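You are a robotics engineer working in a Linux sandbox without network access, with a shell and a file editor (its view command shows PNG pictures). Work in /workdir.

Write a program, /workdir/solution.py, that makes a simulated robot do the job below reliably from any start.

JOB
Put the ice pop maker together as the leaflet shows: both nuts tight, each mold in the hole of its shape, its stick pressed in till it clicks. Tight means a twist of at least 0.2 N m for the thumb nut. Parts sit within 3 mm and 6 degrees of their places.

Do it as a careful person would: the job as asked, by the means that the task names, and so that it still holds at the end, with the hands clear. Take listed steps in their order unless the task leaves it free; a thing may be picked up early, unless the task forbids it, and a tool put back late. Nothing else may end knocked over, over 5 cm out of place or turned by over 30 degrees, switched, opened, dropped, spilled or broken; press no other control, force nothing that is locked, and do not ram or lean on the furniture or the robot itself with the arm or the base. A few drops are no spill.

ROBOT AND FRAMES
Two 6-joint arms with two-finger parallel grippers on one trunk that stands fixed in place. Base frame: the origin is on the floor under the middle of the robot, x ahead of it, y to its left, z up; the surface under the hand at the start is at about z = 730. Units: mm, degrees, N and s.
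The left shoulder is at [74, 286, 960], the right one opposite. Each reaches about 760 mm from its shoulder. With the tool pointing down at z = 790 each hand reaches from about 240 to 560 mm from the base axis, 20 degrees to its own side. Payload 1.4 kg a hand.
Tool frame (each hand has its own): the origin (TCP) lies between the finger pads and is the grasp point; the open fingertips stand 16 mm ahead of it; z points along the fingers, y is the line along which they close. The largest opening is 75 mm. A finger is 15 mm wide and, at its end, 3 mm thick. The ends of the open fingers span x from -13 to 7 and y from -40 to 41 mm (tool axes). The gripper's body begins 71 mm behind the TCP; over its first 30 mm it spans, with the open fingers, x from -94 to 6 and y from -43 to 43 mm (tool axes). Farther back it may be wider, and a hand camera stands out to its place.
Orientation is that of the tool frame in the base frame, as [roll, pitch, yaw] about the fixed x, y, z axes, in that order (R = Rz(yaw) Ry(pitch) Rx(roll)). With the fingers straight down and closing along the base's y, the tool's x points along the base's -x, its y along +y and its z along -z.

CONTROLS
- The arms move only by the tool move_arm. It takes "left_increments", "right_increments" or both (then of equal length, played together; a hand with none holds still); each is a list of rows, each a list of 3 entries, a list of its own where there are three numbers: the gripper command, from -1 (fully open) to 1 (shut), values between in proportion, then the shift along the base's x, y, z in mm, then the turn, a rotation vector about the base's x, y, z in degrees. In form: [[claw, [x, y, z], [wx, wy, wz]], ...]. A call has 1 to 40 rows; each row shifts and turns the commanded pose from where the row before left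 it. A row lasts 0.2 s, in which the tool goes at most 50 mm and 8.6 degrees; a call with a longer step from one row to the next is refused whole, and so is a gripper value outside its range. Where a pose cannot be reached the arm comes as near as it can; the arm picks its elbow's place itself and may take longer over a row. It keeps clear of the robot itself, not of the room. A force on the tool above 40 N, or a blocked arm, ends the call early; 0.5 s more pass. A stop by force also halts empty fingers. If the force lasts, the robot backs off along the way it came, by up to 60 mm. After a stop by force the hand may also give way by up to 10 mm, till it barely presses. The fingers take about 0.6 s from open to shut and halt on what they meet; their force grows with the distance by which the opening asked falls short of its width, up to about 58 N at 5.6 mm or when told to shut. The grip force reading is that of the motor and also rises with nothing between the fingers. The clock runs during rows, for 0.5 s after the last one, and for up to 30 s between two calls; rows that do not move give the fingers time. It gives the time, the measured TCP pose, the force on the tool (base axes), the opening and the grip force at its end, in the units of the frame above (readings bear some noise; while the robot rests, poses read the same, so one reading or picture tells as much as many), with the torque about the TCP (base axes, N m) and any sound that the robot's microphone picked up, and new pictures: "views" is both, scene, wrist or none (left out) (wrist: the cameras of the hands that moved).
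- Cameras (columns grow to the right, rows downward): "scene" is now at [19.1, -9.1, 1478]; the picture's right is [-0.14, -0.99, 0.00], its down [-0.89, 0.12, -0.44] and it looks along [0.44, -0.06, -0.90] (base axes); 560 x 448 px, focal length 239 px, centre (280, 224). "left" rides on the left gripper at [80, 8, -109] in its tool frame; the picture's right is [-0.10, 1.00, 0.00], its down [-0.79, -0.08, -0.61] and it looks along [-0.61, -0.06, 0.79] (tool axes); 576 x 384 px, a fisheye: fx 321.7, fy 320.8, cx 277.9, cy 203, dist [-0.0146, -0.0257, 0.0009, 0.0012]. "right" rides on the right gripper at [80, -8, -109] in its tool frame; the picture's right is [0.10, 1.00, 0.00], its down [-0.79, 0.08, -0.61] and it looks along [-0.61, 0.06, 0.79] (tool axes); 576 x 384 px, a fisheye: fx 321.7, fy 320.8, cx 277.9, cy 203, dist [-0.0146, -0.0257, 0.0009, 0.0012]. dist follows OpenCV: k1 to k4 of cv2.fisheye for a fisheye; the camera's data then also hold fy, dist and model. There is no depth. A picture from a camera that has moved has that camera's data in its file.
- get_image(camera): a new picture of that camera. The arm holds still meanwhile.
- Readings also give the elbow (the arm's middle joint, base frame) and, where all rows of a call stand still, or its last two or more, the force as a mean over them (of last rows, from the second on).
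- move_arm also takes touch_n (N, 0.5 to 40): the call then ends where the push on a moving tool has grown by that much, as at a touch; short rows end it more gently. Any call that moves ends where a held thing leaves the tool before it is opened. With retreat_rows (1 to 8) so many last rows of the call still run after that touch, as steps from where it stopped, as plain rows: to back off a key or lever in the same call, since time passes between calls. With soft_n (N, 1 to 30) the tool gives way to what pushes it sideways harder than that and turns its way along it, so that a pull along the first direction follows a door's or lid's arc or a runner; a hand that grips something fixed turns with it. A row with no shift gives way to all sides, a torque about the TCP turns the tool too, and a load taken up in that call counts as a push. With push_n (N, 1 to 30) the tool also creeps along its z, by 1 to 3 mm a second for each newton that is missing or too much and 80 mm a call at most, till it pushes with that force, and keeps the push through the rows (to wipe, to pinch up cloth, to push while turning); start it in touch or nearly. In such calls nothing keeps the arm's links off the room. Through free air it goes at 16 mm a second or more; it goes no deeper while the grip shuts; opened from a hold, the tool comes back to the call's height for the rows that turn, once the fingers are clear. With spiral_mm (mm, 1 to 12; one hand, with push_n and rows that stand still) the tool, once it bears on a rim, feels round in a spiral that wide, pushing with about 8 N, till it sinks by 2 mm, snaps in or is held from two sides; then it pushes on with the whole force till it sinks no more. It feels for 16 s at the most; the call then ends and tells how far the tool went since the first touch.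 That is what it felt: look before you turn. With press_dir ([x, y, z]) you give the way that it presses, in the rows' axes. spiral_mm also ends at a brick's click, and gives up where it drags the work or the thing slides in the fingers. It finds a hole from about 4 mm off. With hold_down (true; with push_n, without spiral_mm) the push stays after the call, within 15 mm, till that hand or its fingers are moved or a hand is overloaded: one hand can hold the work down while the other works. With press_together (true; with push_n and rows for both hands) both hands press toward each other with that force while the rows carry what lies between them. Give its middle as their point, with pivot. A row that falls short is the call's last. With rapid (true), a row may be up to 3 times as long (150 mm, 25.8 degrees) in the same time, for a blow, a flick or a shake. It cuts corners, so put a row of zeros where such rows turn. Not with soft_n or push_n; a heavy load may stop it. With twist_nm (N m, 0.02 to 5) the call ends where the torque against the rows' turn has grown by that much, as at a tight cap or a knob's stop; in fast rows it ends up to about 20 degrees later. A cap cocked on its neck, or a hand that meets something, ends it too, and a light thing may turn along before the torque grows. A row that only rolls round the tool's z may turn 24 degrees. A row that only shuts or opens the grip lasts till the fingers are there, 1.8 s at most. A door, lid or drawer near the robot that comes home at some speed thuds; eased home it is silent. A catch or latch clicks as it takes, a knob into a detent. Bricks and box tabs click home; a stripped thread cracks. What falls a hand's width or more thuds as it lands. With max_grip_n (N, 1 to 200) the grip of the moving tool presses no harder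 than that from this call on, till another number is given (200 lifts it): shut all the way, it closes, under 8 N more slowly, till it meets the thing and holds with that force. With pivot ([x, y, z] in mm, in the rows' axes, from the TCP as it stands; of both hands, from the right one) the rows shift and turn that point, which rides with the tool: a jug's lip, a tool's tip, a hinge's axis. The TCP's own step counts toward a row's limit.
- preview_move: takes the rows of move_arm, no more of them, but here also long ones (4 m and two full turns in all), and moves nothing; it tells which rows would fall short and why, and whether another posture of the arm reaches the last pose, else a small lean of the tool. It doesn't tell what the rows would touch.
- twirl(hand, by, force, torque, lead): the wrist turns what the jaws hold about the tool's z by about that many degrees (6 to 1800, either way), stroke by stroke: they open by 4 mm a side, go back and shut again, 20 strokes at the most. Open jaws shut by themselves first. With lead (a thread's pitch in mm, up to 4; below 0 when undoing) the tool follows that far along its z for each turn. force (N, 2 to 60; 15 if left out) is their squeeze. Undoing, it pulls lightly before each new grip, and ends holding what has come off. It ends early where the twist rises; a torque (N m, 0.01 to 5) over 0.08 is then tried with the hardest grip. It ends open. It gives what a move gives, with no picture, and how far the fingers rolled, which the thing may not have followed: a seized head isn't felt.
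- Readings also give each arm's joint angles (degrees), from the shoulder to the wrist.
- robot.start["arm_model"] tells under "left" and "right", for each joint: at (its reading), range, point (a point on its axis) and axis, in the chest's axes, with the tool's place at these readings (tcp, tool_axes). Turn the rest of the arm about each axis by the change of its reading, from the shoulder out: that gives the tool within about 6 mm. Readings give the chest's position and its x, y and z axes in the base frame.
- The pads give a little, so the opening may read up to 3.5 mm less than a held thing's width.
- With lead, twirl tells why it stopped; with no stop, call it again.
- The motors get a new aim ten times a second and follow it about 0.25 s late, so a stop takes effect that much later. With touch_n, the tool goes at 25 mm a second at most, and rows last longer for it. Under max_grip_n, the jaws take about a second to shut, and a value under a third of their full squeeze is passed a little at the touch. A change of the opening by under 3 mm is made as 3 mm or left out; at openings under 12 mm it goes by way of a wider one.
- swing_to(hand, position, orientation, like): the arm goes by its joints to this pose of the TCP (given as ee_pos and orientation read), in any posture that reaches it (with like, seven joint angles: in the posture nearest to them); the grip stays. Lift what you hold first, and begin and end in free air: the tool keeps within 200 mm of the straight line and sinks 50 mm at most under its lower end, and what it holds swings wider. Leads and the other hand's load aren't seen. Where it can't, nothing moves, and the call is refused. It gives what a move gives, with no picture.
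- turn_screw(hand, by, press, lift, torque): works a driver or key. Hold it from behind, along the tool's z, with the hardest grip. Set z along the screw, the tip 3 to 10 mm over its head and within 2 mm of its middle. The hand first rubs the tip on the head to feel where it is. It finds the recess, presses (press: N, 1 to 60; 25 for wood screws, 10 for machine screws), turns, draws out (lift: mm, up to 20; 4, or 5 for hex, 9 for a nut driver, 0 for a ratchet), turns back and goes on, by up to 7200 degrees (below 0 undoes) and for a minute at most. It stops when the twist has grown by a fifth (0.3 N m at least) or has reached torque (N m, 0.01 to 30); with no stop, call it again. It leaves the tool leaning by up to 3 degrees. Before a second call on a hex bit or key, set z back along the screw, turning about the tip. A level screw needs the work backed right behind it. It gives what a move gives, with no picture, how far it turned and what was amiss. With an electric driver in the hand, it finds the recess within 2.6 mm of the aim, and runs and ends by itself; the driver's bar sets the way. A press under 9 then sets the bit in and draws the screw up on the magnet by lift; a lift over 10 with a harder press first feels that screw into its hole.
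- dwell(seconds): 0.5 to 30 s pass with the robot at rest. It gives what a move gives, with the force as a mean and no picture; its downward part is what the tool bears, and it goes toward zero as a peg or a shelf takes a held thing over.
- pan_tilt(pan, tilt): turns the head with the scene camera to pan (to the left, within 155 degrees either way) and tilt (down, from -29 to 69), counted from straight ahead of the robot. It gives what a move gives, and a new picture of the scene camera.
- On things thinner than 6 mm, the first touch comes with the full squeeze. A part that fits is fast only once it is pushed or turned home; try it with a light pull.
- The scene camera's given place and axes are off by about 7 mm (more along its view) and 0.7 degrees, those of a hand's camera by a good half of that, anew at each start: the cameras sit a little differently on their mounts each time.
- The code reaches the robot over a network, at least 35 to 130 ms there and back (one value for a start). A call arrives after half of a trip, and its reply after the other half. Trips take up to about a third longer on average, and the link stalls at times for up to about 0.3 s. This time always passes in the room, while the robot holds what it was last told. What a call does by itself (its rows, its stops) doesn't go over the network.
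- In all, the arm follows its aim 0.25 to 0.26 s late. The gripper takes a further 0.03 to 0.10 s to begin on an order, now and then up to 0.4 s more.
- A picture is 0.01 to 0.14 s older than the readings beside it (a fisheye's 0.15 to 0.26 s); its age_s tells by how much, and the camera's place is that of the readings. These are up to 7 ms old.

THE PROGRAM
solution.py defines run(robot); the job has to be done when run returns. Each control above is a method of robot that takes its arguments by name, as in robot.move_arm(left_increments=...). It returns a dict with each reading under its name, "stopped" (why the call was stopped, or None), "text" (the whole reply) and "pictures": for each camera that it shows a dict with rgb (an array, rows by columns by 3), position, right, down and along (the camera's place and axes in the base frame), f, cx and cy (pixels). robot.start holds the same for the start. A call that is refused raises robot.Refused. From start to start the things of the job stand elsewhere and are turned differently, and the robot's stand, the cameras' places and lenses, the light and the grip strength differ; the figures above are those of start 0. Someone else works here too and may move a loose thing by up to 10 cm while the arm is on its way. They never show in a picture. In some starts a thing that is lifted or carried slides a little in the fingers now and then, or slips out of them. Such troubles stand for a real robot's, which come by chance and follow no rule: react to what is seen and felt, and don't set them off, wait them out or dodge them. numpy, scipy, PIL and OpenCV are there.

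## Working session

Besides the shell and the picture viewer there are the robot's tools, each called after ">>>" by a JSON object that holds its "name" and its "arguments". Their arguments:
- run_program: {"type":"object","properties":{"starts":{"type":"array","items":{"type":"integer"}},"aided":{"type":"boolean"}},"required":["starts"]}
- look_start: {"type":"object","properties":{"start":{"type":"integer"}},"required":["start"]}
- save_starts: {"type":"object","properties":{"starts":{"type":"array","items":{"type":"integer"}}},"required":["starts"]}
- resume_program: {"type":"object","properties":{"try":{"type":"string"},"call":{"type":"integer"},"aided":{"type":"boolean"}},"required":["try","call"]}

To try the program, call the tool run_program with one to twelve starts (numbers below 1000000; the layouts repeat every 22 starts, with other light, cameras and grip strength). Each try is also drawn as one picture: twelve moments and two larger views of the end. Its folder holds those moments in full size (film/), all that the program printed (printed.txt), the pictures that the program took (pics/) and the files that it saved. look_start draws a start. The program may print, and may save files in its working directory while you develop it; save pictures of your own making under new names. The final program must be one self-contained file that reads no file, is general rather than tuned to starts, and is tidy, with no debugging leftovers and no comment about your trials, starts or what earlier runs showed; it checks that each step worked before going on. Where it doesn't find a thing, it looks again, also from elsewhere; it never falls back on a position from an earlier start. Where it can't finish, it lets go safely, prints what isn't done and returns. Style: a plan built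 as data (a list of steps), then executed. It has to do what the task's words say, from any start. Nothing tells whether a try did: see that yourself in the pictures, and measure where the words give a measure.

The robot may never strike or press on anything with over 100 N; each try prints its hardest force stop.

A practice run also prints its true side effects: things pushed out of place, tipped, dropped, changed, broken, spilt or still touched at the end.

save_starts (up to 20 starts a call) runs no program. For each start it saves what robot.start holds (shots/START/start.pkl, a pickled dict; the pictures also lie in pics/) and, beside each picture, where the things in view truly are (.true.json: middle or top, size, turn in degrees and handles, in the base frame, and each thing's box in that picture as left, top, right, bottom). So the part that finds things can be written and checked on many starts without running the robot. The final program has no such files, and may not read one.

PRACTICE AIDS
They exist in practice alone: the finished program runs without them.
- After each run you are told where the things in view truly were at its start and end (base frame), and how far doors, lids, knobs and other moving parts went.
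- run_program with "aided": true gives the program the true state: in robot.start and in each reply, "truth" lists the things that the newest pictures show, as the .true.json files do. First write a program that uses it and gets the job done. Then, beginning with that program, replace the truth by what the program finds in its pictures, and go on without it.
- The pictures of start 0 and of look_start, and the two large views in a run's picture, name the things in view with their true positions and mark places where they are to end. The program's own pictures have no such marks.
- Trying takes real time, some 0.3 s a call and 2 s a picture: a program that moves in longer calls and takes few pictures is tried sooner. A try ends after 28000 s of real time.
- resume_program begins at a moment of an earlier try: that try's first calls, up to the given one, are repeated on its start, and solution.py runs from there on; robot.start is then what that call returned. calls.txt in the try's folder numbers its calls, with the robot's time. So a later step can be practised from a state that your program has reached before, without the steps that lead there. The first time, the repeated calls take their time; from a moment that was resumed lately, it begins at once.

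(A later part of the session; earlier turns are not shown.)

```bash
cd /workdir; cat src/c_camera.py src/d_world.py
```

```text
# ------------------------------------------------------------------ pictures and edges

# For each colour: a feature that is high on it (u and v are red less green and green less blue,
# as shares of their sum), the least value that it has on the thing, and its least drop at the outline.
COLOURS = {
    "red": (lambda u, v, light: u - 0.6 * abs(v), 0.12, 0.08),
    "green": (lambda u, v, light: np.minimum(-u, v), 0.06, 0.07),
    "yellow": (lambda u, v, light: v - 0.3 * u.clip(0) + 2 * (u + 0.02).clip(None, 0), 0.165, 0.06),
    "blue": (lambda u, v, light: 0.6 * u.clip(None, 0) - v, 0.06, 0.04),
    "sky": (lambda u, v, light: -u - 2 * v.clip(0), 0.06, 0.05),
    "white": (lambda u, v, light: 0.3 * np.minimum(light, 0.35) - abs(u) - 0.4 * abs(v), 0.048, 0.022),
    "wood": (lambda u, v, light: v - 0.5 * abs(u) + 0.04 * light, 0.068, 0.03),
    "dark": (lambda u, v, light: -0.4 * light - abs(u) - abs(v), -0.26, 0.06),
}
FAR = 1e5


def feature(colour, rgb):
    red, green, blue = np.moveaxis(rgb, -1, 0)
    total = red + green + blue + 12
    return COLOURS[colour][0]((red - green) / total, (green - blue) / total, total / 777)


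def ramp(value, low, high):
    return np.clip((value - low) / (high - low), 0, 1)


def sample(image, pixels, how=cv2.INTER_LINEAR):
    """The image's values at an array of pixels (rows x columns x 2)."""
    return cv2.remap(image, pixels.astype(np.float32), None, how, borderMode=cv2.BORDER_REPLICATE)


class Picture:
    """A picture with its lens; T is the camera's pose."""

    def __init__(self, name, data):
        self.name, self.rgb = name, data["rgb"].astype(np.float32)
        self.focal = np.array([data["f"], data.get("fy", data["f"])])
        self.middle = np.array([data["cx"], data["cy"]])
        self.lens = data.get("dist")
        self.size = np.array(self.rgb.shape[1::-1])
        R = Rotation.from_matrix(np.c_[data["right"], data["down"], data["along"]]).as_matrix()
        self.told = self.T = pose(R, data["position"])
        self.cover = np.full(self.rgb.shape[:2], FAR, np.float32)

    def bent(self, a):
        k, square = self.lens, a * a
        return a * (1 + square * (k[0] + square * (k[1] + square * (k[2] + square * k[3]))))

    def pixels(self, points):
        p = (points - self.T[:3, 3]) @ self.T[:3, :3]
        if self.lens is None:
            return p[..., :2] / np.maximum(p[..., 2:], 1) * self.focal + self.middle
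        off = np.hypot(p[..., 0], p[..., 1]) + 1e-9
        scale = self.bent(np.minimum(np.arctan2(off, p[..., 2]), 1.5)) / off
        return p[..., :2] * scale[..., None] * self.focal + self.middle

    def rays(self, pixels):
        flat = (pixels - self.middle) / self.focal
        if self.lens is None:
            return unit(np.c_[flat, np.ones(len(flat))]) @ self.T[:3, :3].T
        a = off = norm(flat) + 1e-9
        for _ in range(8):
            a = a + off - self.bent(a)
        return np.c_[flat * (np.sin(a) / off)[:, None], np.cos(a)] @ self.T[:3, :3].T

    def at_height(self, pixels, z):
        rays = self.rays(pixels)
        return self.T[:3, 3] + rays * ((z - self.T[2, 3]) / np.minimum(rays[:, 2], -1e-3))[:, None]

    def hide(self, clouds, margin):
        """Notes that convex pieces of the robot, each a cloud of points, hide what lies behind them."""
        for cloud in clouds:
            cloud = cloud[unit(cloud - self.T[:3, 3]) @ self.T[:3, 2] > 0.1]
            if len(cloud) > 2:
                outline = cv2.convexHull(self.pixels(cloud).clip(-2000, 2000).round().astype(np.int32))
                mask = cv2.fillConvexPoly(np.zeros(self.cover.shape, np.uint8), outline, 1)
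                mask = cv2.polylines(mask, [outline], True, 1, 2 * margin) > 0
                self.cover[mask] = np.minimum(self.cover[mask], norm(cloud - self.T[:3, 3]).min())

    def shows(self, pixels, distances):
        """Whether what lies that far off at these pixels is in the picture and not behind the robot."""
        inside = ((pixels > 4) & (pixels < self.size - 5)).all(-1)
        if self.lens is not None:
            inside &= norm((pixels - self.middle) / self.focal) < 0.98
        whole = np.clip(pixels + 0.5, 0, self.size - 1).astype(int)
        return inside & (self.cover[whole[..., 1], whole[..., 0]] > distances)


def depth_of(shape, T, eye, rays):
    """How far rays from the eye go before they meet a shape at pose T."""
    depth = np.full(len(rays), np.inf)
    to_centre = apply(T, shape.centre) - eye
    near = to_centre @ to_centre - (rays @ to_centre) ** 2 < (shape.radius + 1) ** 2
    if near.any():
        depth[near] = shape.depth(apply(invert(T), eye), rays[near] @ T[:3, :3])
    return depth


class Edges:
    """The edges of a shape that a picture should show: outlines, and borders of lit top faces."""

    def __init__(self, picture, shape, T, others):
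        self.picture, self.shape = picture, shape
        eye = picture.T[:3, 3]
        to_eye = apply(invert(T), eye) - shape.points
        front_a, front_b = (to_eye * shape.faces_a).sum(1) > 0, (to_eye * shape.faces_b).sum(1) > 0
        up_a, up_b = shape.faces_a @ T[2, :3], shape.faces_b @ T[2, :3]
        outline = front_a != front_b
        lit = (np.maximum(up_a * front_a, up_b * front_b) > 0.8) & (abs(up_a - up_b) > 0.6)
        i = np.flatnonzero(outline | lit)
        points = apply(T, shape.points[i])
        shown = picture.shows(picture.pixels(points), norm(points - eye))
        i, points = i[shown], points[shown]
        distance, rays = norm(points - eye), unit(points - eye)
        darker = (shape.faces_a[i] - shape.faces_b[i]) * np.sign(up_b - up_a)[i, None]
        away = np.where(outline[i, None], shape.faces_a[i] + shape.faces_b[i], darker) @ T[:3, :3].T
        across = np.cross(rays, shape.tangents[i] @ T[:3, :3].T)
        spacing = norm(across) * shape.shares[i] * shape.step * picture.focal[0] / distance
        across = unit(across) * np.sign((across * away).sum(1))[:, None]
        outer = unit(rays + across * 2.5 / picture.focal[0])
        seen = depth_of(shape, T, eye, rays) > distance - 1.5
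        behind = depth_of(shape, T, eye, outer)
        alike = np.isfinite(behind)
        for other, T_other in others:
            j = np.flatnonzero(seen)
            both = depth_of(other, T_other, eye, np.vstack([rays[j], outer[j]])).reshape(2, -1)
            seen[j] = (both[0] > distance[j] - 1.5) & (both[1] > distance[j] - 8)
            alike[j] = np.where(both[1] < behind[j], other.colour == shape.colour, alike[j])
            behind[j] = np.minimum(behind[j], both[1])
        by_colour = outline[i] & ~alike
        self.index, self.by_colour = i, by_colour
        self.across, self.weights = across @ T[:3, :3], np.minimum(spacing / 4, 1.0)
        self.keep(seen & (by_colour | lit[i]))

    def keep(self, which):
        self.index, self.by_colour = self.index[which], self.by_colour[which]
        self.across, self.weights = self.across[which], self.weights[which]

    def search(self, T, covariance, limit):
        """Looks across each edge for steps of the right kind, as far as the pose is in doubt."""
        picture, shape = self.picture, self.shape
        points = apply(T, shape.points[self.index])
        pixels = picture.pixels(points)
        slopes = np.stack([picture.pixels(points + 0.01 * axis) - pixels for axis in (X, Y, Z)], 2) / 0.01
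        along = unit((slopes @ (shape.tangents[self.index] @ T[:3, :3].T)[..., None])[..., 0])
        normal = along[:, ::-1] * (1, -1)
        normal *= np.sign((normal * (slopes @ (self.across @ T[:3, :3].T)[..., None])[..., 0]).sum(1))[:, None]
        slopes = (normal[..., None] * slopes).sum(1)
        J = self.jacobian = np.c_[slopes, np.cross(points - apply(T, shape.centre), slopes) * RAD, self.by_colour]
        self.reach = math.ceil(np.clip(2.2 * np.sqrt(np.percentile((J @ covariance * J).sum(1), 90)), 3, limit))
        offsets = np.arange(-self.reach - 2.5, self.reach + 2.6, 0.5)
        line = pixels[:, None] + normal[:, None] * offsets[:, None]
        rgb = sum(sample(picture.rgb, line + along[:, None] * aside, cv2.INTER_CUBIC) for aside in (-1.2, 0, 1.2)) / 3
        rgb = rgb.clip(0)
        step = rgb[:, 5:-3] - rgb[:, 3:-5]
        strength = np.where(self.by_colour[:, None], norm(step), -step.sum(2) / math.sqrt(3))
        value, (least, drop) = feature(shape.colour, rgb), COLOURS[shape.colour][1:]
        inside, outside = value[:, 1:-9], value[:, 9:-1]
        gate = np.where(self.by_colour[:, None], ramp(inside - outside, drop / 2, drop), 1.0)
        gate *= ramp(np.maximum(inside, value[:, 3:-7]), least - drop / 2, least)
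        gate *= picture.shows(line[:, 5:-5], norm(points - picture.T[:3, 3])[:, None])
        before, peak, after = strength[:, :-2], strength[:, 1:-1], strength[:, 2:]
        top = (peak > before) & (peak >= after)
        self.found = offsets[5:-5] + top * 0.25 * (before - after) / np.minimum(before - 2 * peak + after, -1e-6)
        self.trust = top * gate * ramp(peak, 3, 12) * (1 + peak / 30)
        best = np.argsort(-self.trust, axis=1)[:, :6]
        self.found, self.trust = np.take_along_axis(self.found, best, 1), np.take_along_axis(self.trust, best, 1)

    def match(self, expected, spread):
        """Where each edge most likely lies, given where it is expected, and its weight."""
        odds = self.trust * np.exp(-0.5 * ((self.found - expected[:, None]) / spread) ** 2)
        total = odds.sum(1) + 1e-9
        return (odds * self.found).sum(1) / total, self.weights * total / (total + 0.25)
# ------------------------------------------------------------------ the estimate of arms and things

LEVEL = np.array([1, 1, 0, 0, 0, 1.0])
BALL = unit(block((-1, 0, 1), (-1, 0, 1), (-1, 0, 1))[np.arange(27) != 13])


def read_pose(reply, hand):
    R = Rotation.from_euler("xyz", reply[hand + "_orientation"], degrees=True).as_matrix()
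    return pose(R, reply[hand + "_ee_pos"])


@functools.lru_cache(maxsize=None)
def clouds(shape):
    return [np.vstack([solid.corners, solid.skin(60)[0]]) for solid in shape.solids]


class Arm:
    """An arm's readings, and the errors that lie between them and the truth."""

    FOOT, ZERO, MOUNT, FLEX, PLAY, DRIFT = (slice(6 * k, 6 * k + 6) for k in range(6))
    TYPICAL = np.r_[np.zeros(18), 0, 0.04, 0.03, 0.28, 0.35, 0, 0.135, 0.17, 0.17, 0.14, 0.18, 0.05, np.zeros(6)]
    SPREAD = np.r_[9, 9, 9, 0.7, 0.7, 0.7, 1, 1.2, 1.2, 3, 3, 3, 3, 3, 3, 0.4, 0.4, 0.4,
                   0, 0.015, 0.02, 0.12, 0.2, 0, 0.04, 0.08, 0.08, 0.06, 0.06, 0.04, 0.04, 0.03, 0.04, 0.07, 0.07, 0.07]
    MASSES = np.array([1.4, 1.0, 0.45, 0.4, 0.7])

    def __init__(self, hand, first, reply):
        self.hand, self.slot = hand, np.arange(first, first + 36)
        self.errors = self.TYPICAL.copy()
        self.q, self.slack, self.load = joints(hand, read_pose(reply, hand))[0], np.zeros(6), None
        self.read(reply)

    def read(self, reply):
        """Takes a reply's readings; returns how far the joints went."""
        self.reading, self.opening = read_pose(reply, self.hand), reply[self.hand + "_gripper_width"]
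        travel = joints(self.hand, self.reading)[0] - self.q
        self.q, self.slack = self.q + travel, np.clip(self.slack + travel / 0.135, -1, 1)
        return norm(travel)

    def strains(self, q, slack):
        """The torque of gravity on each joint, and the side of its play at which the joint rests."""
        T, points, axes = links(self.hand, q)
        centres = np.vstack([(points[1:5] + points[2:]) / 2, apply(T, (-40, 0, -90))])
        weights = np.triu(np.tile(self.MASSES, (6, 1)), -1) * 9.81e-3
        arms = weights @ centres - weights.sum(1)[:, None] * points
        torques = axes[:, 1] * arms[:, 0] - axes[:, 0] * arms[:, 1]
        side = np.tanh(torques / 0.1)
        return torques, side - (1 - abs(side)) * slack

    def bias(self, q, slack):
        torques, side = self.strains(q, slack)
        e = self.errors
        return e[self.ZERO] + e[self.DRIFT] + e[self.FLEX] * torques + e[self.PLAY] * side

    @property
    def foot(self):
        return twist(self.errors[self.FOOT], ARM_FOOT[self.hand])

    def true(self, q, slack):
        return self.foot @ links(self.hand, q + self.bias(q, slack))[0]

    @property
    def T(self):
        return self.true(self.q, self.slack)

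    def nearly(self, q):
        """The tool's true poses at some joint readings, near enough for planning."""
        return self.foot @ links(self.hand, q + self.offset)[0]

    def balls(self, q):
        return apply(self.foot, arm_balls(self.hand, q + self.offset).reshape(-1, 3)).reshape(*q.shape[:-1], -1, 3)

    @property
    def offset(self):
        return self.bias(self.q, self.slack)

    def solve(self, T):
        """The joint readings, near enough for planning, at which the tool is truly at T, and their room."""
        q, room = joints(self.hand, invert(self.foot) @ T)
        q = q - self.offset
        return q, np.minimum(room, np.minimum(q - JOINT_RANGE[:, 0], JOINT_RANGE[:, 1] - q).min(-1))

    def reading_for(self, T):
        """What the arm will read when its tool has gone from here to the true pose T."""
        true = joints(self.hand, invert(self.foot) @ T)[0]
        way = true - self.q - self.bias(self.q, self.slack)
        slack = np.clip(self.slack + way / 0.06, -1, 1)
        return links(self.hand, true - self.bias(self.q + way, slack))[0]

    def jacobian(self, about):
        """How the errors shift and turn the tool, about a point."""
        _, points, axes = links(self.hand, self.q + self.errors[self.ZERO])
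        each = np.c_[np.cross(axes, about - points) * RAD, axes].T
        torques, side = self.strains(self.q, self.slack)
        return np.hstack([carried(ARM_FOOT[self.hand], about), each, np.zeros((6, 6)), each * torques, each * side, each])

    def fingers(self):
        return [(FINGERS[side], self.T @ pose(at=Y * side * self.opening / 2)) for side in (1, -1)]


class Body:
    """A thing at pose T. While a hand holds it, grip is its pose in the tool's frame."""

    def __init__(self, kind, slot):
        self.kind, self.shape, self.slot = kind, SHAPES[kind], slot
        self.T, self.arm, self.grip = np.eye(4), None, None
        self.support = self.evidence = 0.0

    @property
    def centre(self):
        return apply(self.T, self.shape.centre)


class World:
    """Arms, scene camera and things, with the covariance of their errors (a Kalman filter)."""

    CAMERA = np.arange(72, 78)

    def __init__(self, reply):
        self.arms = {hand: Arm(hand, 36 * k, reply) for k, hand in enumerate(HANDS)}
        self.scene, self.bodies = np.zeros(6), []
        self.table, self.floor = np.array([[150.0, -700], [800, 700]]), TABLE
        self.casts = {name: [] for name in ("scene", *HANDS)}
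        self.P = np.diag(np.r_[Arm.SPREAD, Arm.SPREAD, 5, 5, 8, 0.7, 0.7, 0.7] ** 2)
        self.add("platform", np.eye(4), np.array([1, 1, 2, 0.1, 0.1, 0.1]))

    def read(self, reply):
        for arm in self.arms.values():
            kept, i = math.exp(-arm.read(reply) / 20), arm.slot[Arm.DRIFT]
            arm.errors[Arm.DRIFT] *= kept
            self.P[i] *= kept
            self.P[:, i] *= kept
            self.P[i, i] += (1 - kept ** 2) * Arm.SPREAD[Arm.DRIFT] ** 2
        self.refresh()

    def refresh(self):
        for body in self.bodies:
            if body.arm:
                body.T = body.arm.T @ body.grip

    def all(self, kind):
        return [body for body in self.bodies if kind in body.kind]

    def one(self, kind):
        return next(iter(self.all(kind)), None)

    def add(self, kind, T, spread):
        body = Body(kind, len(self.P) + np.arange(6))
        self.P = np.pad(self.P, (0, 6))
        self.bodies.append(body)
        self.put(body, T, spread)
        return body

    def remove(self, body):
        kept = np.setdiff1d(np.arange(len(self.P)), body.slot)
        self.P = self.P[np.ix_(kept, kept)]
        self.bodies.remove(body)
        for other in self.bodies:
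            other.slot = np.searchsorted(kept, other.slot)

    def put(self, body, T, spread, arm=None, axes=np.eye(3), about=None):
        """Starts a thing's estimate anew, at rest or in an arm's hand."""
        if body.arm and body.arm.load is body:
            body.arm.load = None
        body.T, body.arm = T, arm
        if arm:
            body.grip, arm.load = invert(arm.T) @ T, body
        self.P[body.slot] = self.P[:, body.slot] = 0
        self.loosen([body], spread, axes, about)

    def loosen(self, bodies, spread, axes=np.eye(3), about=None):
        """Allows that things may have shifted and turned together by about that much."""
        G = np.zeros((len(self.P), 6))
        for body in bodies:
            lever = carried(bodies[0].centre if about is None else about, body.centre)
            G[body.slot] = in_axes(body.T[:3, :3].T) @ lever @ in_axes(axes) * spread
        self.P += G @ G.T

    def jacobian(self, body, about):
        """How the errors shift and turn a thing, about a point."""
        H = np.zeros((6, len(self.P)))
        H[:, body.slot] = carried(body.centre, about) @ in_axes(body.T[:3, :3])
        if body.arm:
            H[:, body.arm.slot] = body.arm.jacobian(about)
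        return H

    def camera_jacobian(self, picture, about, moving=True):
        H, arm = np.zeros((6, len(self.P))), self.arms.get(picture.name)
        if arm and moving:
            H[:, arm.slot] = arm.jacobian(about)
        slot = arm.slot[Arm.MOUNT] if arm else self.CAMERA
        H[:, slot] = carried(picture.T[:3, 3], about) @ in_axes(picture.T[:3, :3])
        return H

    def correct(self, change):
        for arm in self.arms.values():
            arm.errors += change[arm.slot]
        self.scene += change[self.CAMERA]
        for body in self.bodies:
            own = twist(change[body.slot], body.shape.centre)
            body.T = body.T @ own
            if body.arm:
                body.grip = body.grip @ own
        self.refresh()

    def learn(self, H, surprise, noise):
        """Takes in that H times the errors is known to be surprise, give or take noise."""
        gain = np.linalg.solve(H @ self.P @ H.T + np.diag(np.square(noise)), H @ self.P).T
        self.correct(gain @ surprise)
        self.P -= gain @ H @ self.P

    def picture(self, name, data):
        """A picture just taken, with the robot's own parts in it marked."""
        picture = Picture(name, data)
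        if name in self.arms:
            arm = self.arms[name]
            picture.q, picture.slack, picture.tool = arm.q, arm.slack, arm.T
            picture.mount = invert(arm.reading) @ picture.told
        self.aim(picture)
        self.mask(picture)
        self.balance(picture)
        return picture

    def balance(self, picture):
        """Takes a camera's colour cast out, going by the robot's own grey parts."""
        if picture.name in self.arms:
            patch = block((7,), np.linspace(8, 13, 5), np.linspace(-50, -28, 12))
            fingers = zip(self.arms[picture.name].fingers(), (1, -1))
            grey = np.vstack([apply(T, patch * (1, side, 1)) for (_, T), side in fingers])
        else:
            grey = block(np.linspace(60, 140, 8), np.linspace(-200, 200, 30), (859,))
        colours = sample(picture.rgb, picture.pixels(grey)[None])[0]
        self.casts[picture.name].append(np.median(colours / (colours.mean(1, keepdims=True) + 1e-3), 0))
        picture.rgb /= np.median(self.casts[picture.name], 0).clip(0.85, 1.15).astype(np.float32)

    def aim(self, picture):
        arm = self.arms.get(picture.name)
        if arm:
            picture.T = arm.true(picture.q, picture.slack) @ picture.mount @ twist(arm.errors[Arm.MOUNT])
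        else:
            picture.T = picture.told @ twist(self.scene)

    def mask(self, picture):
        picture.cover[:] = FAR
        for arm in self.arms.values():
            own = arm.hand == picture.name
            pieces = arm.fingers() + [(PALM, arm.T), (CAMERA, arm.T)][:1 if own else 2]
            picture.hide([apply(T, cloud) for shape, T in pieces for cloud in clouds(shape)], 2 if own else 3)
            if not own:
                picture.hide([centre + BALL * ARM_BALL for centre in arm.balls(arm.q)], 3)

    def sights(self, pictures, bodies, current, with_fingers):
        """For each thing in each picture: the thing, its edges, its pose, and how the errors move it there."""
        for picture in pictures:
            self.aim(picture)
            for body in bodies:
                others = [(other.shape, other.T) for other in self.bodies if other is not body]
                edges = Edges(picture, body.shape, body.T, others)
                if edges.weights.sum() > 4:
                    H = self.jacobian(body, body.centre)
                    yield body, edges, body.T, H - self.camera_jacobian(picture, body.centre) * current
            if with_fingers and picture.name in self.arms:
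                for shape, T in self.arms[picture.name].fingers():
                    bare = copy.copy(picture)
                    bare.cover = np.full_like(picture.cover, FAR)
                    edges = Edges(bare, shape, T, [])
                    edges.keep(edges.by_colour & (shape.points[edges.index, 2] > -25))
                    yield None, edges, T, -self.camera_jacobian(picture, apply(T, shape.centre), moving=False)

    def fit(self, pictures, bodies=None, current=True, with_fingers=False):
        """Refines the estimate by the edges in pictures; those that are not current leave the arms alone."""
        bodies = [body for body in self.bodies if body.kind != "leaflet"] if bodies is None else bodies
        total, limit, absent = np.zeros(len(self.P)), 40.0, []
        for body in bodies:
            body.support = body.evidence = 0.0
        for _ in range(6):
            sights = [sight for sight in self.sights(pictures, bodies, current, with_fingers) if sight[0] not in absent]
            if not sights:
                self.correct(-total)
                return
            H = np.vstack([np.vstack([sight[3], np.zeros(len(self.P))]) for sight in sights])
            own = [0.12, 0.12, 0.12, 0.12, 0.12, 0.12, 0.2] if current else [0.6, 0.6, 0.6, 0.3, 0.3, 0.3, 0.2]
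            S = H @ self.P @ H.T + np.diag(np.tile(own, len(sights)) ** 2)
            blocks = [slice(7 * k, 7 * k + 7) for k in range(len(sights))]
            for (_, edges, T, _), k in zip(sights, blocks):
                edges.search(T, S[k, k], limit)
            pull, strength, supports = anneal([sight[1] for sight in sights], blocks, S, H @ total)
            change = self.P @ H.T @ pull - total
            self.correct(change)
            total += change
            moved = max(abs(sight[1].jacobian @ (H[k] @ change)).max() for sight, k in zip(sights, blocks))
            for body in set(sight[0] for sight in sights) - {None}:
                mine = np.array([each for sight, each in zip(sights, supports) if sight[0] is body])
                body.support, body.evidence = mine[:, 0].sum() / mine[:, 1].sum(), mine[:, 1].sum()
            doubted = [body for body in bodies if body not in absent and body.evidence and body.support < 0.3]
            if limit < 40:
                absent += doubted
            if moved < 1.5 and not doubted:
                break
            limit = float(np.clip(moved, 3, limit / 2))
        self.P -= self.P @ H.T @ np.linalg.solve(np.eye(len(S)) + strength @ S, strength) @ H @ self.P
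        self.P = (self.P + self.P.T) / 2
        for picture in pictures:
            self.aim(picture)


def anneal(all_edges, blocks, S, already):
    """Matches edges ever more strictly. S is the covariance of their shifts, already what was applied."""
    shift, strength, drive = np.zeros(len(S)), np.zeros_like(S), np.zeros(len(S))
    for share in np.linspace(0, 1, 9):
        supports = []
        for edges, k in zip(all_edges, blocks):
            J, spread = edges.jacobian, (0.55 * edges.reach) ** (1 - share) * 0.7 ** share
            found, weights = edges.match(J @ shift[k], spread)
            supports.append((weights.sum(), edges.weights.sum()))
            weights = weights * ramp(weights.sum() / edges.weights.sum(), 0.15, 0.5) / spread ** 2
            strength[k, k] = J.T @ (J * weights[:, None])
            drive[k] = J.T @ (weights * found) + strength[k, k] @ already[k]
        pull = np.linalg.solve(np.eye(len(S)) + strength @ S, drive)
        shift = S @ pull - already
    return pull, strength, supports
```

```bash
cd /workdir; cat src/e_find.py src/f_space.py src/g_rig.py
```

```text
# ------------------------------------------------------------------ finding things

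CHANCE = np.random.default_rng(0)
VIVID = ("red", "green", "yellow", "blue")
LEANS = {"stick": (0, 104, 116), "mold": (0, 83, 180), "stand": (0, 90), "nut": (0, 90)}


def family(kind):
    return kind.split()[-1]


def spun(T, changes, about):
    """Poses that are shifted and turned in the base's axes, each about a point of its own frame."""
    R = Rotation.from_rotvec(changes[:, 3:], degrees=True).as_matrix() @ T[..., :3, :3]
    return pose(R, apply(T, about) + changes[:, :3] - R @ about)


class Sheet:
    """A picture, and what the known things explain of it."""

    def __init__(self, picture, table):
        self.picture = picture
        height, width = picture.cover.shape
        pixels = np.mgrid[0:width:2, 0:height:2].T.reshape(-1, 2) + 0.5
        self.rays, self.size = picture.rays(pixels), (width, height)
        self.depth, self.owner = np.full(len(pixels), FAR), np.full(len(pixels), "", object)
        self.open = picture.shows(np.mgrid[0:width, 0:height].T, 0)
        smooth = cv2.GaussianBlur(picture.rgb, (0, 0), 0.7)
        self.looks = {colour: ramp(feature(colour, smooth) - least, -drop / 3, drop / 3).astype(np.float32)
                      for colour, (_, least, drop) in COLOURS.items()}
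        self.looks["sky"] *= 1 - self.looks["blue"]
        self.looks["wood"] *= 1 - np.maximum(self.looks["yellow"], self.looks["green"])
        ground = picture.at_height(pixels, TABLE)
        self.off_table = self.whole(((ground[:, :2] < table[0]) | (ground[:, :2] > table[1])).any(1))
        self.pixel_area = self.whole(norm(ground - picture.T[:3, 3]) / picture.focal[0]) ** 2

    def whole(self, coarse):
        coarse = coarse.reshape(self.size[1] // 2, -1).astype(np.float32)
        return cv2.resize(coarse, self.size, interpolation=cv2.INTER_NEAREST)

    def paint(self, shape, T):
        depth = depth_of(shape, T, self.picture.T[:3, 3], self.rays)
        self.owner[depth < self.depth] = shape.colour
        self.depth = np.minimum(self.depth, depth)

    def tune(self, kind):
        """Rates each pixel for a thing of that kind: +1 if it calls for one, -1 if it rules one out."""
        colour = SHAPES[kind].colour
        hiding = VIVID + ("white",) * (colour == "wood")
        unexplained = {each: self.looks[each] * (1 - cv2.dilate(self.whole(self.owner == each), np.ones((5, 5))))
                       for each in (colour, *hiding)}
        other = np.max([unexplained[each] * (each != colour) for each in unexplained], 0)
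        if kind == "stand":
            patches = cv2.connectedComponents((unexplained[colour] * self.open > 0.3).astype(np.uint8))[1]
            areas = np.bincount(patches.ravel(), (self.pixel_area * (1 + 20 * self.off_table)).ravel())
            unexplained[colour] *= areas[patches] < 20000
        elif colour == "white":
            unexplained[colour] *= 1 - self.off_table * (self.whole(self.owner == "") > 0)
        self.rating = (unexplained[colour] - (1 - self.looks[colour]) * (1 - other)) * self.open
        self.layers = np.dstack([self.rating, np.minimum(self.whole(self.depth) + 5, self.picture.cover)])

    def rate(self, points):
        """The rating at points (rows x columns x 3), zero where they are hidden."""
        layers = sample(self.layers, self.picture.pixels(points).clip(-9, 999))
        return layers[..., 0] * (layers[..., 1] > norm(points - self.picture.T[:3, 3].astype(points.dtype)))


class Finder:
    """Looks in pictures for poses at which a thing covers the pixels of its colour that nothing else explains."""

    def __init__(self, world, pictures, without=()):
        self.world, self.pictures = world, pictures
        self.sheets = [Sheet(picture, world.table) for picture in pictures]
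        for body in world.bodies:
            if body not in without:
                self.paint(body)

    def paint(self, body):
        for sheet in self.sheets:
            sheet.paint(body.shape, body.T)

    def tune(self, kind):
        for sheet in self.sheets:
            sheet.tune(kind)

    def score(self, shape, poses, count=120):
        """For each pose, the area that speaks for it less that against it, and all of the area that speaks."""
        skin, normals, area = shape.skin(count)
        poses = poses.astype(np.float32)
        points = skin.astype(np.float32) @ poses[:, :3, :3].transpose(0, 2, 1) + poses[:, None, :3, 3]
        centres = apply(poses, shape.centre)
        total, speaking = np.zeros((2, len(poses)))
        for sheet in self.sheets:
            to_eye = sheet.picture.T[:3, 3] - centres
            i = np.flatnonzero(unit(to_eye) @ sheet.picture.T[:3, 2] < -0.4)
            if len(i):
                facing = ((unit(to_eye[i])[:, None] @ poses[i, :3, :3])[:, 0] @ normals.T).clip(0)
                rating = sheet.rate(points[i]) * facing
                weight = area * np.minimum(sheet.picture.focal[0] / norm(to_eye[i]), 1) ** 2
                total[i] += weight * rating.sum(1)
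                speaking[i] += weight * abs(rating).sum(1)
        sunk = np.maximum(TABLE - 3 - points[..., 2].min(1), 0)
        return total - sunk * speaking / 20, speaking

    def climb(self, shape, poses, spread, count=120, tumble=True):
        """The best pose near any of the given ones, by random steps that grow finer."""
        scores = self.score(shape, poses, count)[0]
        for kept, tries, rounds, scale in ((150, 1, 7, 1.0), (40, 3, 8, 0.7), (10, 10, 8, 0.4), (2, 40, 6, 0.2)):
            best = np.argsort(-scores)[:kept]
            poses, scores = poses[best], scores[best]
            for _ in range(rounds):
                trial = np.repeat(poses, tries, 0)
                steps = CHANCE.normal(size=(len(trial), 6)) * spread * scale * CHANCE.uniform(0.2, 1, (len(trial), 1))
                trial = spun(trial, steps, shape.centre)
                if tumble:
                    rolls = CHANCE.uniform(0, 180, len(trial)) * (CHANCE.random(len(trial)) < 0.3)
                    trial = trial @ pose(rot(Z, rolls))
                rated = self.score(shape, trial, count)[0].reshape(-1, tries)
                pick = rated.argmax(1) + tries * np.arange(len(poses))
                better = rated.max(1) > scores
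                poses[better], scores[better] = trial[pick[better]], rated.max(1)[better]
        T = poses[scores.argmax()]
        total, speaking = self.score(shape, T[None], count)
        return T, total[0], total[0] / max(speaking[0], 1)

    def level(self, kind, around, reach, turns=15):
        """A thing that lies level, within reach of the given pose."""
        self.tune(kind)
        changes = CHANCE.uniform(-1, 1, (1500, 6)) * np.r_[np.broadcast_to(reach, 2), 0, 0, 0, turns]
        shape = SHAPES[kind]
        return self.climb(shape, spun(around, changes, shape.centre), LEVEL * (20, 20, 0, 0, 0, 4), 300, False)

    def spots(self, low, high, count):
        """Points in a box at which the pictures agree on an unexplained thing of the colour."""
        spots = [np.zeros((0, 3))]
        for sheet in self.sheets:
            pixels = np.argwhere(sheet.rating > 0.6)[:, ::-1]
            if len(pixels):
                pixels = pixels[CHANCE.integers(len(pixels), size=30000 // len(self.sheets))]
                spots.append(sheet.picture.at_height(pixels, CHANCE.uniform(low[2], high[2], len(pixels))))
        spots = np.vstack(spots)
        spots = spots[((spots > low) & (spots < high)).all(1)]
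        if len(spots) < 10:
            return None
        votes = np.array([sheet.rate(spots[None])[0] for sheet in self.sheets])
        votes = np.minimum(votes.clip(0).sum(0), 3) + 1.5 * votes.clip(None, 0).sum(0)
        odds = np.exp(3 * (votes - votes.max()))
        return spots[CHANCE.choice(len(spots), count, p=odds / odds.sum())]

    def judge(self, kind, T):
        """Fits a pose to the edges. Gives the pose, and a merit that is zero unless the thing is there."""
        trial = self.world.add(kind, T, np.array([2, 2, 2, 3, 3, 5.0]))
        self.world.fit(self.pictures, [trial], current=False)
        self.world.remove(trial)
        total, speaking = self.score(trial.shape, trial.T[None], 400)
        there = trial.support > 0.45 and total[0] > max(0.45 * speaking[0], 100)
        return trial.T, total[0] * trial.support * there

    def loose(self, kind, low, high, count=1500):
        """The best pose of a part within a box, standing or lying, and its merit."""
        self.tune(kind)
        shape, spots, found = SHAPES[kind], self.spots(low, high, count), [(None, 0.0)]
        for lean in LEANS[family(kind)] if spots is not None else ():
            R = rot(Z, CHANCE.uniform(0, 360, count)) @ rot(Y, lean) @ rot(Z, 90 * CHANCE.integers(2, size=count))
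            skin = shape.skin(120)[0][CHANCE.integers(120, size=count)]
            poses = pose(R, spots - (R @ skin[..., None])[..., 0])
            T, total, share = self.climb(shape, poses, np.array([8, 8, 8, 5, 5, 18.0]))
            if share > 0.3:
                rolls = (0, 45, 90, 135) if kind == "round stick" else (0, 90) if kind == "square stick" else (0,)
                found += [self.judge(kind, T @ pose(rot(Z, roll))) for roll in rolls]
        return max(found, key=lambda each: each[1])
# ------------------------------------------------------------------ room to move

ROOMY = 30.0


def distances(shape, points, within):
    """The least distance from a shape for each row of points."""
    return shape.distance(points.reshape(-1, 3), within).reshape(len(points), -1).min(1)


def separation(a, b, relative):
    """The distance of shape a, at each of its poses in b's frame, from shape b; ROOMY at most."""
    return np.minimum(distances(b, apply(relative, a.probes), ROOMY),
                      distances(a, apply(invert(relative), b.probes), ROOMY))


def hand_pieces(opening):
    """The pieces of a hand: shape, pose in the tool's frame, and the extra room that each is given."""
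    fingers = [(FINGERS[side], pose(at=np.multiply.outer(opening, Y) * side / 2), 0) for side in (1, -1)]
    return fingers + [(PALM, np.eye(4), 3), (CAMERA, np.eye(4), 3)]


def hand_room(poses, openings, things):
    """The room between a hand at each of some poses and some shapes, each with its pose."""
    return np.min([separation(piece, shape, invert(T) @ poses @ local) - extra
                   for piece, local, extra in hand_pieces(openings) for shape, T in things], 0)


class Space:
    """What stands in the way of one arm. The other arm counts unless it is to make way."""

    def __init__(self, world, hand, without=(), alone=False):
        self.arm, self.balls, self.floor = world.arms[hand], np.zeros((0, 3)), world.floor
        self.things = [(MAST, np.eye(4))] + [
            (body.shape, body.T) for body in world.bodies
            if body not in without and body.arm is not self.arm and not (alone and body.arm)]
        if not alone:
            other = world.arms[OTHER[hand]]
            self.add_arm(other, other.T, other.opening)

    def add_arm(self, arm, T, opening):
        self.things += [(shape, T @ local) for shape, local, _ in hand_pieces(opening)]
        self.balls = arm.balls(arm.solve(T)[0])
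        return self

    def near(self, centres, radius):
        """The things that balls of that radius may come near, each with the indices of those balls."""
        for shape, T in self.things:
            local = (centres - T[:3, 3]) @ T[:3, :3]
            which = np.flatnonzero(norm(local - local.clip(shape.low, shape.high)) < radius + ROOMY)
            if len(which):
                yield shape, T, which, local[which]

    def piece_room(self, piece, poses):
        """The room that a shape has at each of some poses."""
        room = np.minimum((poses[:, 2, :3] @ piece.probes.T).min(1) + poses[:, 2, 3] - self.floor, ROOMY)
        for shape, T, which, _ in self.near(apply(poses, piece.centre), piece.radius):
            room[which] = np.minimum(room[which], separation(piece, shape, invert(T) @ poses[which]))
        return room

    def room(self, poses, opening=None, load=None):
        """The room that the arm has with its tool at each of some poses. load is a shape and its grip."""
        arm, poses = self.arm, np.asarray(poses)
        pieces = hand_pieces(arm.opening if opening is None else opening) + ([(*load, 0)] if load else [])
        balls = arm.balls(arm.solve(poses)[0])
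        others = np.concatenate([balls[:, :UPPER_BALLS], np.tile(self.balls, (len(poses), 1, 1))], 1)
        room = np.full(len(poses), ROOMY)
        for piece, local, extra in pieces:
            own = poses @ local
            to_arms = distances(piece, apply(invert(own), others), ARM_BALL + ROOMY) - ARM_BALL
            room = np.minimum(room, np.minimum(self.piece_room(piece, own) - extra, to_arms))
        moving = balls[:, 4:]
        centres, ball_room = moving.reshape(-1, 3), moving[..., 2].ravel() - self.floor
        for shape, _, which, local in self.near(centres, ARM_BALL):
            ball_room[which] = np.minimum(ball_room[which], shape.distance(local, ARM_BALL + ROOMY))
        if len(self.balls):
            ball_room = np.minimum(ball_room, cdist(centres, self.balls).min(1) - ARM_BALL)
        return np.minimum(room, ball_room.reshape(len(poses), -1).min(1) - ARM_BALL)

    def way(self, corners, load, wanted):
        """Whether the arm is free on straight lines between joint angles; near the ends it needs less room."""
        q = np.vstack([corners[:1]] + [np.linspace(a, b, 2 + int(strides(self.arm.hand, a, b) * 2.5))[1:]
                                       for a, b in zip(corners, corners[1:])])
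        poses = self.arm.nearly(q)
        room = self.room(poses, load=load)
        gone = np.r_[0, np.cumsum(norm(np.diff(poses[:, :3, 3], axis=0)))]
        needed = np.minimum(np.minimum(room[0] - 1.5 + 0.1 * gone, room[-1] - 1.5 + 0.1 * (gone[-1] - gone)), wanted)
        return (room >= needed).all()

    def route(self, T, wanted=20):
        """Joint angles through which the tool gets to T without touching anything, or None."""
        arm = self.arm
        load = arm.load and (arm.load.shape, arm.load.grip)
        goal = arm.solve(T)[0]
        if self.way(np.array([arm.q, goal]), load, wanted):
            return [arm.q, goal]
        count, routes = 150, []
        ends = np.array([arm.T, T])
        rise = CHANCE.uniform(0, 1, (count, 1)) * np.maximum(1030 - ends[:, 2, 3], 90)
        back = CHANCE.uniform(0, 1, (count, 2, 1)) ** 2 * 120 * ends[:, :3, 2]
        vias, slack = arm.solve(pose(ends[:, :3, :3], ends[:, :3, 3] + rise[..., None] * Z - back))
        for k, (first, second) in enumerate(vias):
            if slack[k].min() > 0:
                routes.append([arm.q, first, second, goal])
            middle = (arm.q + goal) / 2 + CHANCE.normal(size=6) * (25, 25, 25, 30, 25, 15) * CHANCE.uniform(0.2, 1.2)
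            if arm.solve(arm.nearly(middle))[1] > 3 and (abs(arm.solve(arm.nearly(middle))[0] - middle) < 1).all():
                routes += [[arm.q, middle, goal]] + [[arm.q, first, middle, second, goal]] * int(slack[k].min() > 0)
        routes.sort(key=lambda route: sum(strides(arm.hand, a, b) for a, b in zip(route, route[1:])))
        inner = np.vstack([route[1:-1] for route in routes])
        rooms = np.split(self.room(arm.nearly(inner), load=load), np.cumsum([len(route) - 2 for route in routes]))
        for route, room in zip(routes, rooms):
            if room.min() >= wanted and self.way(np.array(route), load, wanted):
                return route
        return self.route(T, wanted / 2) if wanted > 6 else None


def strides(hand, a, b):
    """How many rows of a call the way between two sets of joint angles takes at an easy pace."""
    poses = links(hand, np.linspace(a, b, 5))[0]
    cosines = ((poses[1:, :3, :3] * poses[:-1, :3, :3]).sum((1, 2)) - 1) / 2
    return max(norm(np.diff(poses[:, :3, 3], axis=0)).max() / 9, np.arccos(cosines.clip(-1, 1)).max() / RAD / 1.8)
# ------------------------------------------------------------------ moving and looking

LENS = np.array([80.0, 0, -109])
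SIGHT = rot(Y, -20) @ Z
PARKED = np.array([-58.0, -8, 92, 82, 90, 0])


class Failure(Exception):
    """Something did not work out; the step that it belongs to is begun again."""


def in_sight(world, T, points, without=()):
    """Which points the camera of a hand at pose T would show."""
    x, y, z = (apply(invert(T), points) - LENS).T
    seen = (z > 0) & (-x > 0.1 * z) & (-x < 0.62 * z) & (abs(y) < 0.8 * z)
    eye = apply(T, LENS)
    for body in world.bodies:
        i = np.flatnonzero(seen & (body not in without))
        seen[i] = depth_of(body.shape, body.T, eye, unit(points[i] - eye)) > norm(points[i] - eye) - 3
    return seen


class Rig:
    """The robot, with the estimate that its readings and pictures feed."""

    def __init__(self, robot):
        self.robot, self.reply = robot, robot.start
        self.world = World(robot.start)
        self.arms = self.world.arms
        self.aims = {hand: arm.reading for hand, arm in self.arms.items()}
        self.openings = {hand: FULL_OPEN for hand in HANDS}
        self.looks = {hand: 0 for hand in HANDS}

    def call(self, name, **options):
        self.reply = getattr(self.robot, name)(**options)
        self.world.read(self.reply)
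        return self.reply

    def row(self, hand, T):
        shift, rotation = gap(self.aims[hand], T)
        self.aims[hand] = T
        return [float(np.clip(1 - 2 * self.openings[hand] / FULL_OPEN, -1, 1)), shift.tolist(), rotation.tolist()]

    def play(self, ways, **options):
        """Aims each hand's motors at its poses in turn; tells whether they went through all of them."""
        for first in range(0, len(next(iter(ways.values()))), 40):
            rows = {hand + "_increments": [self.row(hand, T) for T in way[first:first + 40]] for hand, way in ways.items()}
            reply = self.call("move_arm", **rows, **options)
            if reply["stopped"] or any("out of reach" in key for key in reply):
                self.aims.update({hand: self.arms[hand].reading for hand in ways})
                return False
        return True

    def aim_for(self, hand, T):
        """Where to aim the motors for the tool to go from where it is to the true pose T."""
        arm = self.arms[hand]
        shift, rotation = gap(arm.reading, arm.reading_for(T))
        return pose(turn(rotation) @ self.aims[hand][:3, :3], self.aims[hand][:3, 3] + shift)

    def slide(self, hand, T, pace=12, rest=1, **options):
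        """Moves the tool straight to T, by at most pace mm a row."""
        aims = between(self.aims[hand], self.aim_for(hand, T), pace, min(pace / 2, 6))
        return self.play({hand: aims + aims[-1:] * rest}, **options)

    def settle(self, hand, T, mm=0.5, degrees=0.4, tries=4):
        """Takes out what the soft joints have left of the way to T."""
        for _ in range(tries):
            shift, rotation = gap(self.arms[hand].T, T)
            if norm(shift) < mm and norm(rotation) < degrees:
                break
            self.slide(hand, T)

    def travel(self, hand, T, without=()):
        """Takes the tool to T by a free way."""
        arm = self.arms[hand]
        route = Space(self.world, hand, without).route(T)
        if route is None and not self.arms[OTHER[hand]].load:
            self.park(OTHER[hand])
            route = Space(self.world, hand, without).route(T)
        if route is None:
            raise Failure(f"the {hand} hand finds no free way")
        route[0], route[-1] = (joints(hand, each)[0] for each in (self.aims[hand], arm.reading_for(T)))
        aims = []
        for a, b in zip(route, route[1:]):
            count = strides(hand, a, b) + 2
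            times = np.linspace(0, 1, 200)
            speeds = np.cumsum(np.minimum(np.minimum(times, 1 - times) * count / 2, 1) + 0.01)
            shares = np.interp(np.linspace(0, 1, math.ceil(count) + 1), times, speeds - speeds[0])[1:]
            aims += list(links(hand, a + (b - a) * (shares / shares[-1])[:, None])[0])
        if not self.play({hand: aims}):
            raise Failure(f"the {hand} arm was stopped on its way: {self.reply['stopped']}")

    def park(self, hand):
        arm = self.arms[hand]
        if abs(arm.q - PARKED).max() > 3:
            if Space(self.world, hand).route(arm.nearly(PARKED)) is None:
                raise Failure(f"the {hand} arm cannot make way")
            self.travel(hand, arm.nearly(PARKED))

    def open_to(self, hand, opening, **options):
        self.openings[hand] = opening
        self.play({hand: [self.aims[hand]] * 2}, **options)

    def snap(self, *hands):
        """Pictures of the hands' cameras, once the arms are at rest."""
        rows = {hand + "_increments": [self.row(hand, self.aims[hand])] for hand in hands}
        shown = self.call("move_arm", **rows, views="wrist")["pictures"]
        return [self.world.picture(hand, shown[hand]) for hand in hands]

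    def look(self, *hands, bodies=None):
        """Takes pictures and refines the estimate by them."""
        pictures = self.snap(*hands)
        for hand in hands:
            self.looks[hand] += 1
        self.world.fit(pictures, bodies, with_fingers=all(self.looks[hand] < 5 for hand in hands))
        return pictures

    def overview(self):
        """A picture of the head camera with both arms out of its way."""
        for hand in HANDS:
            self.park(hand)
        return self.world.picture("scene", self.call("pan_tilt", pan=0, tilt=60)["pictures"]["scene"])

    def viewpoints(self, hand, targets, near, far, count, steepest=0, flattest=65):
        """Free poses, at random, from which a hand's camera looks at one of the targets."""
        arm, tries = self.arms[hand], 40 * count
        R = rot(Z, CHANCE.uniform(0, 360, tries)) @ rot(Y, CHANCE.uniform(0, 90, tries))
        R = R @ rot(Z, CHANCE.uniform(0, 360, tries)) @ DOWN
        sight, targets = R @ SIGHT, targets[CHANCE.integers(len(targets), size=tries)]
        poses = pose(R, targets - sight * CHANCE.uniform(near, far, (tries, 1)) - R @ LENS)
        slope = np.arccos(-sight[:, 2]) / RAD
        poses = poses[(arm.solve(poses)[1] > 6) & (slope > steepest) & (slope < flattest)][:3 * count]
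        if len(poses):
            load = arm.load and (arm.load.shape, arm.load.grip)
            poses = poses[Space(self.world, hand).room(poses, load=load) > 24]
        return poses[:count]

    def scan(self, hand, points, most, earlier=(), near=220, far=380, flattest=60):
        """Takes pictures until each of the points was seen from several sides, or so many are taken."""
        arm, pictures = self.arms[hand], []
        poses = self.viewpoints(hand, points, near, far, 140, flattest=flattest)
        if not len(poses):
            return pictures
        to_eyes = apply(poses, LENS)[:, None] - points
        worth = np.array([in_sight(self.world, T, points) for T in poses]) * np.minimum(290 / norm(to_eyes), 1) ** 2

        def discount(T):
            to_eye = apply(T, LENS) - points
            apart = np.arccos((unit(to_eyes) * unit(to_eye)).sum(-1).clip(-1, 1)) / RAD
            worth[:] *= 1 - in_sight(self.world, T, points) * (norm(to_eye) < 420) * (1 - 0.5 * ramp(apart, 10, 45))

        for picture in earlier:
            if picture.name in HANDS:
                discount(picture.tool)
        while len(pictures) < most and worth.sum(1).max() > 0.02 * len(points):
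            best = (worth.sum(1) / (1 + 0.002 * abs(arm.solve(poses)[0] - arm.q).max(1))).argmax()
            self.travel(hand, poses[best])
            pictures += self.look(hand)
            discount(poses[best])
        return pictures
```

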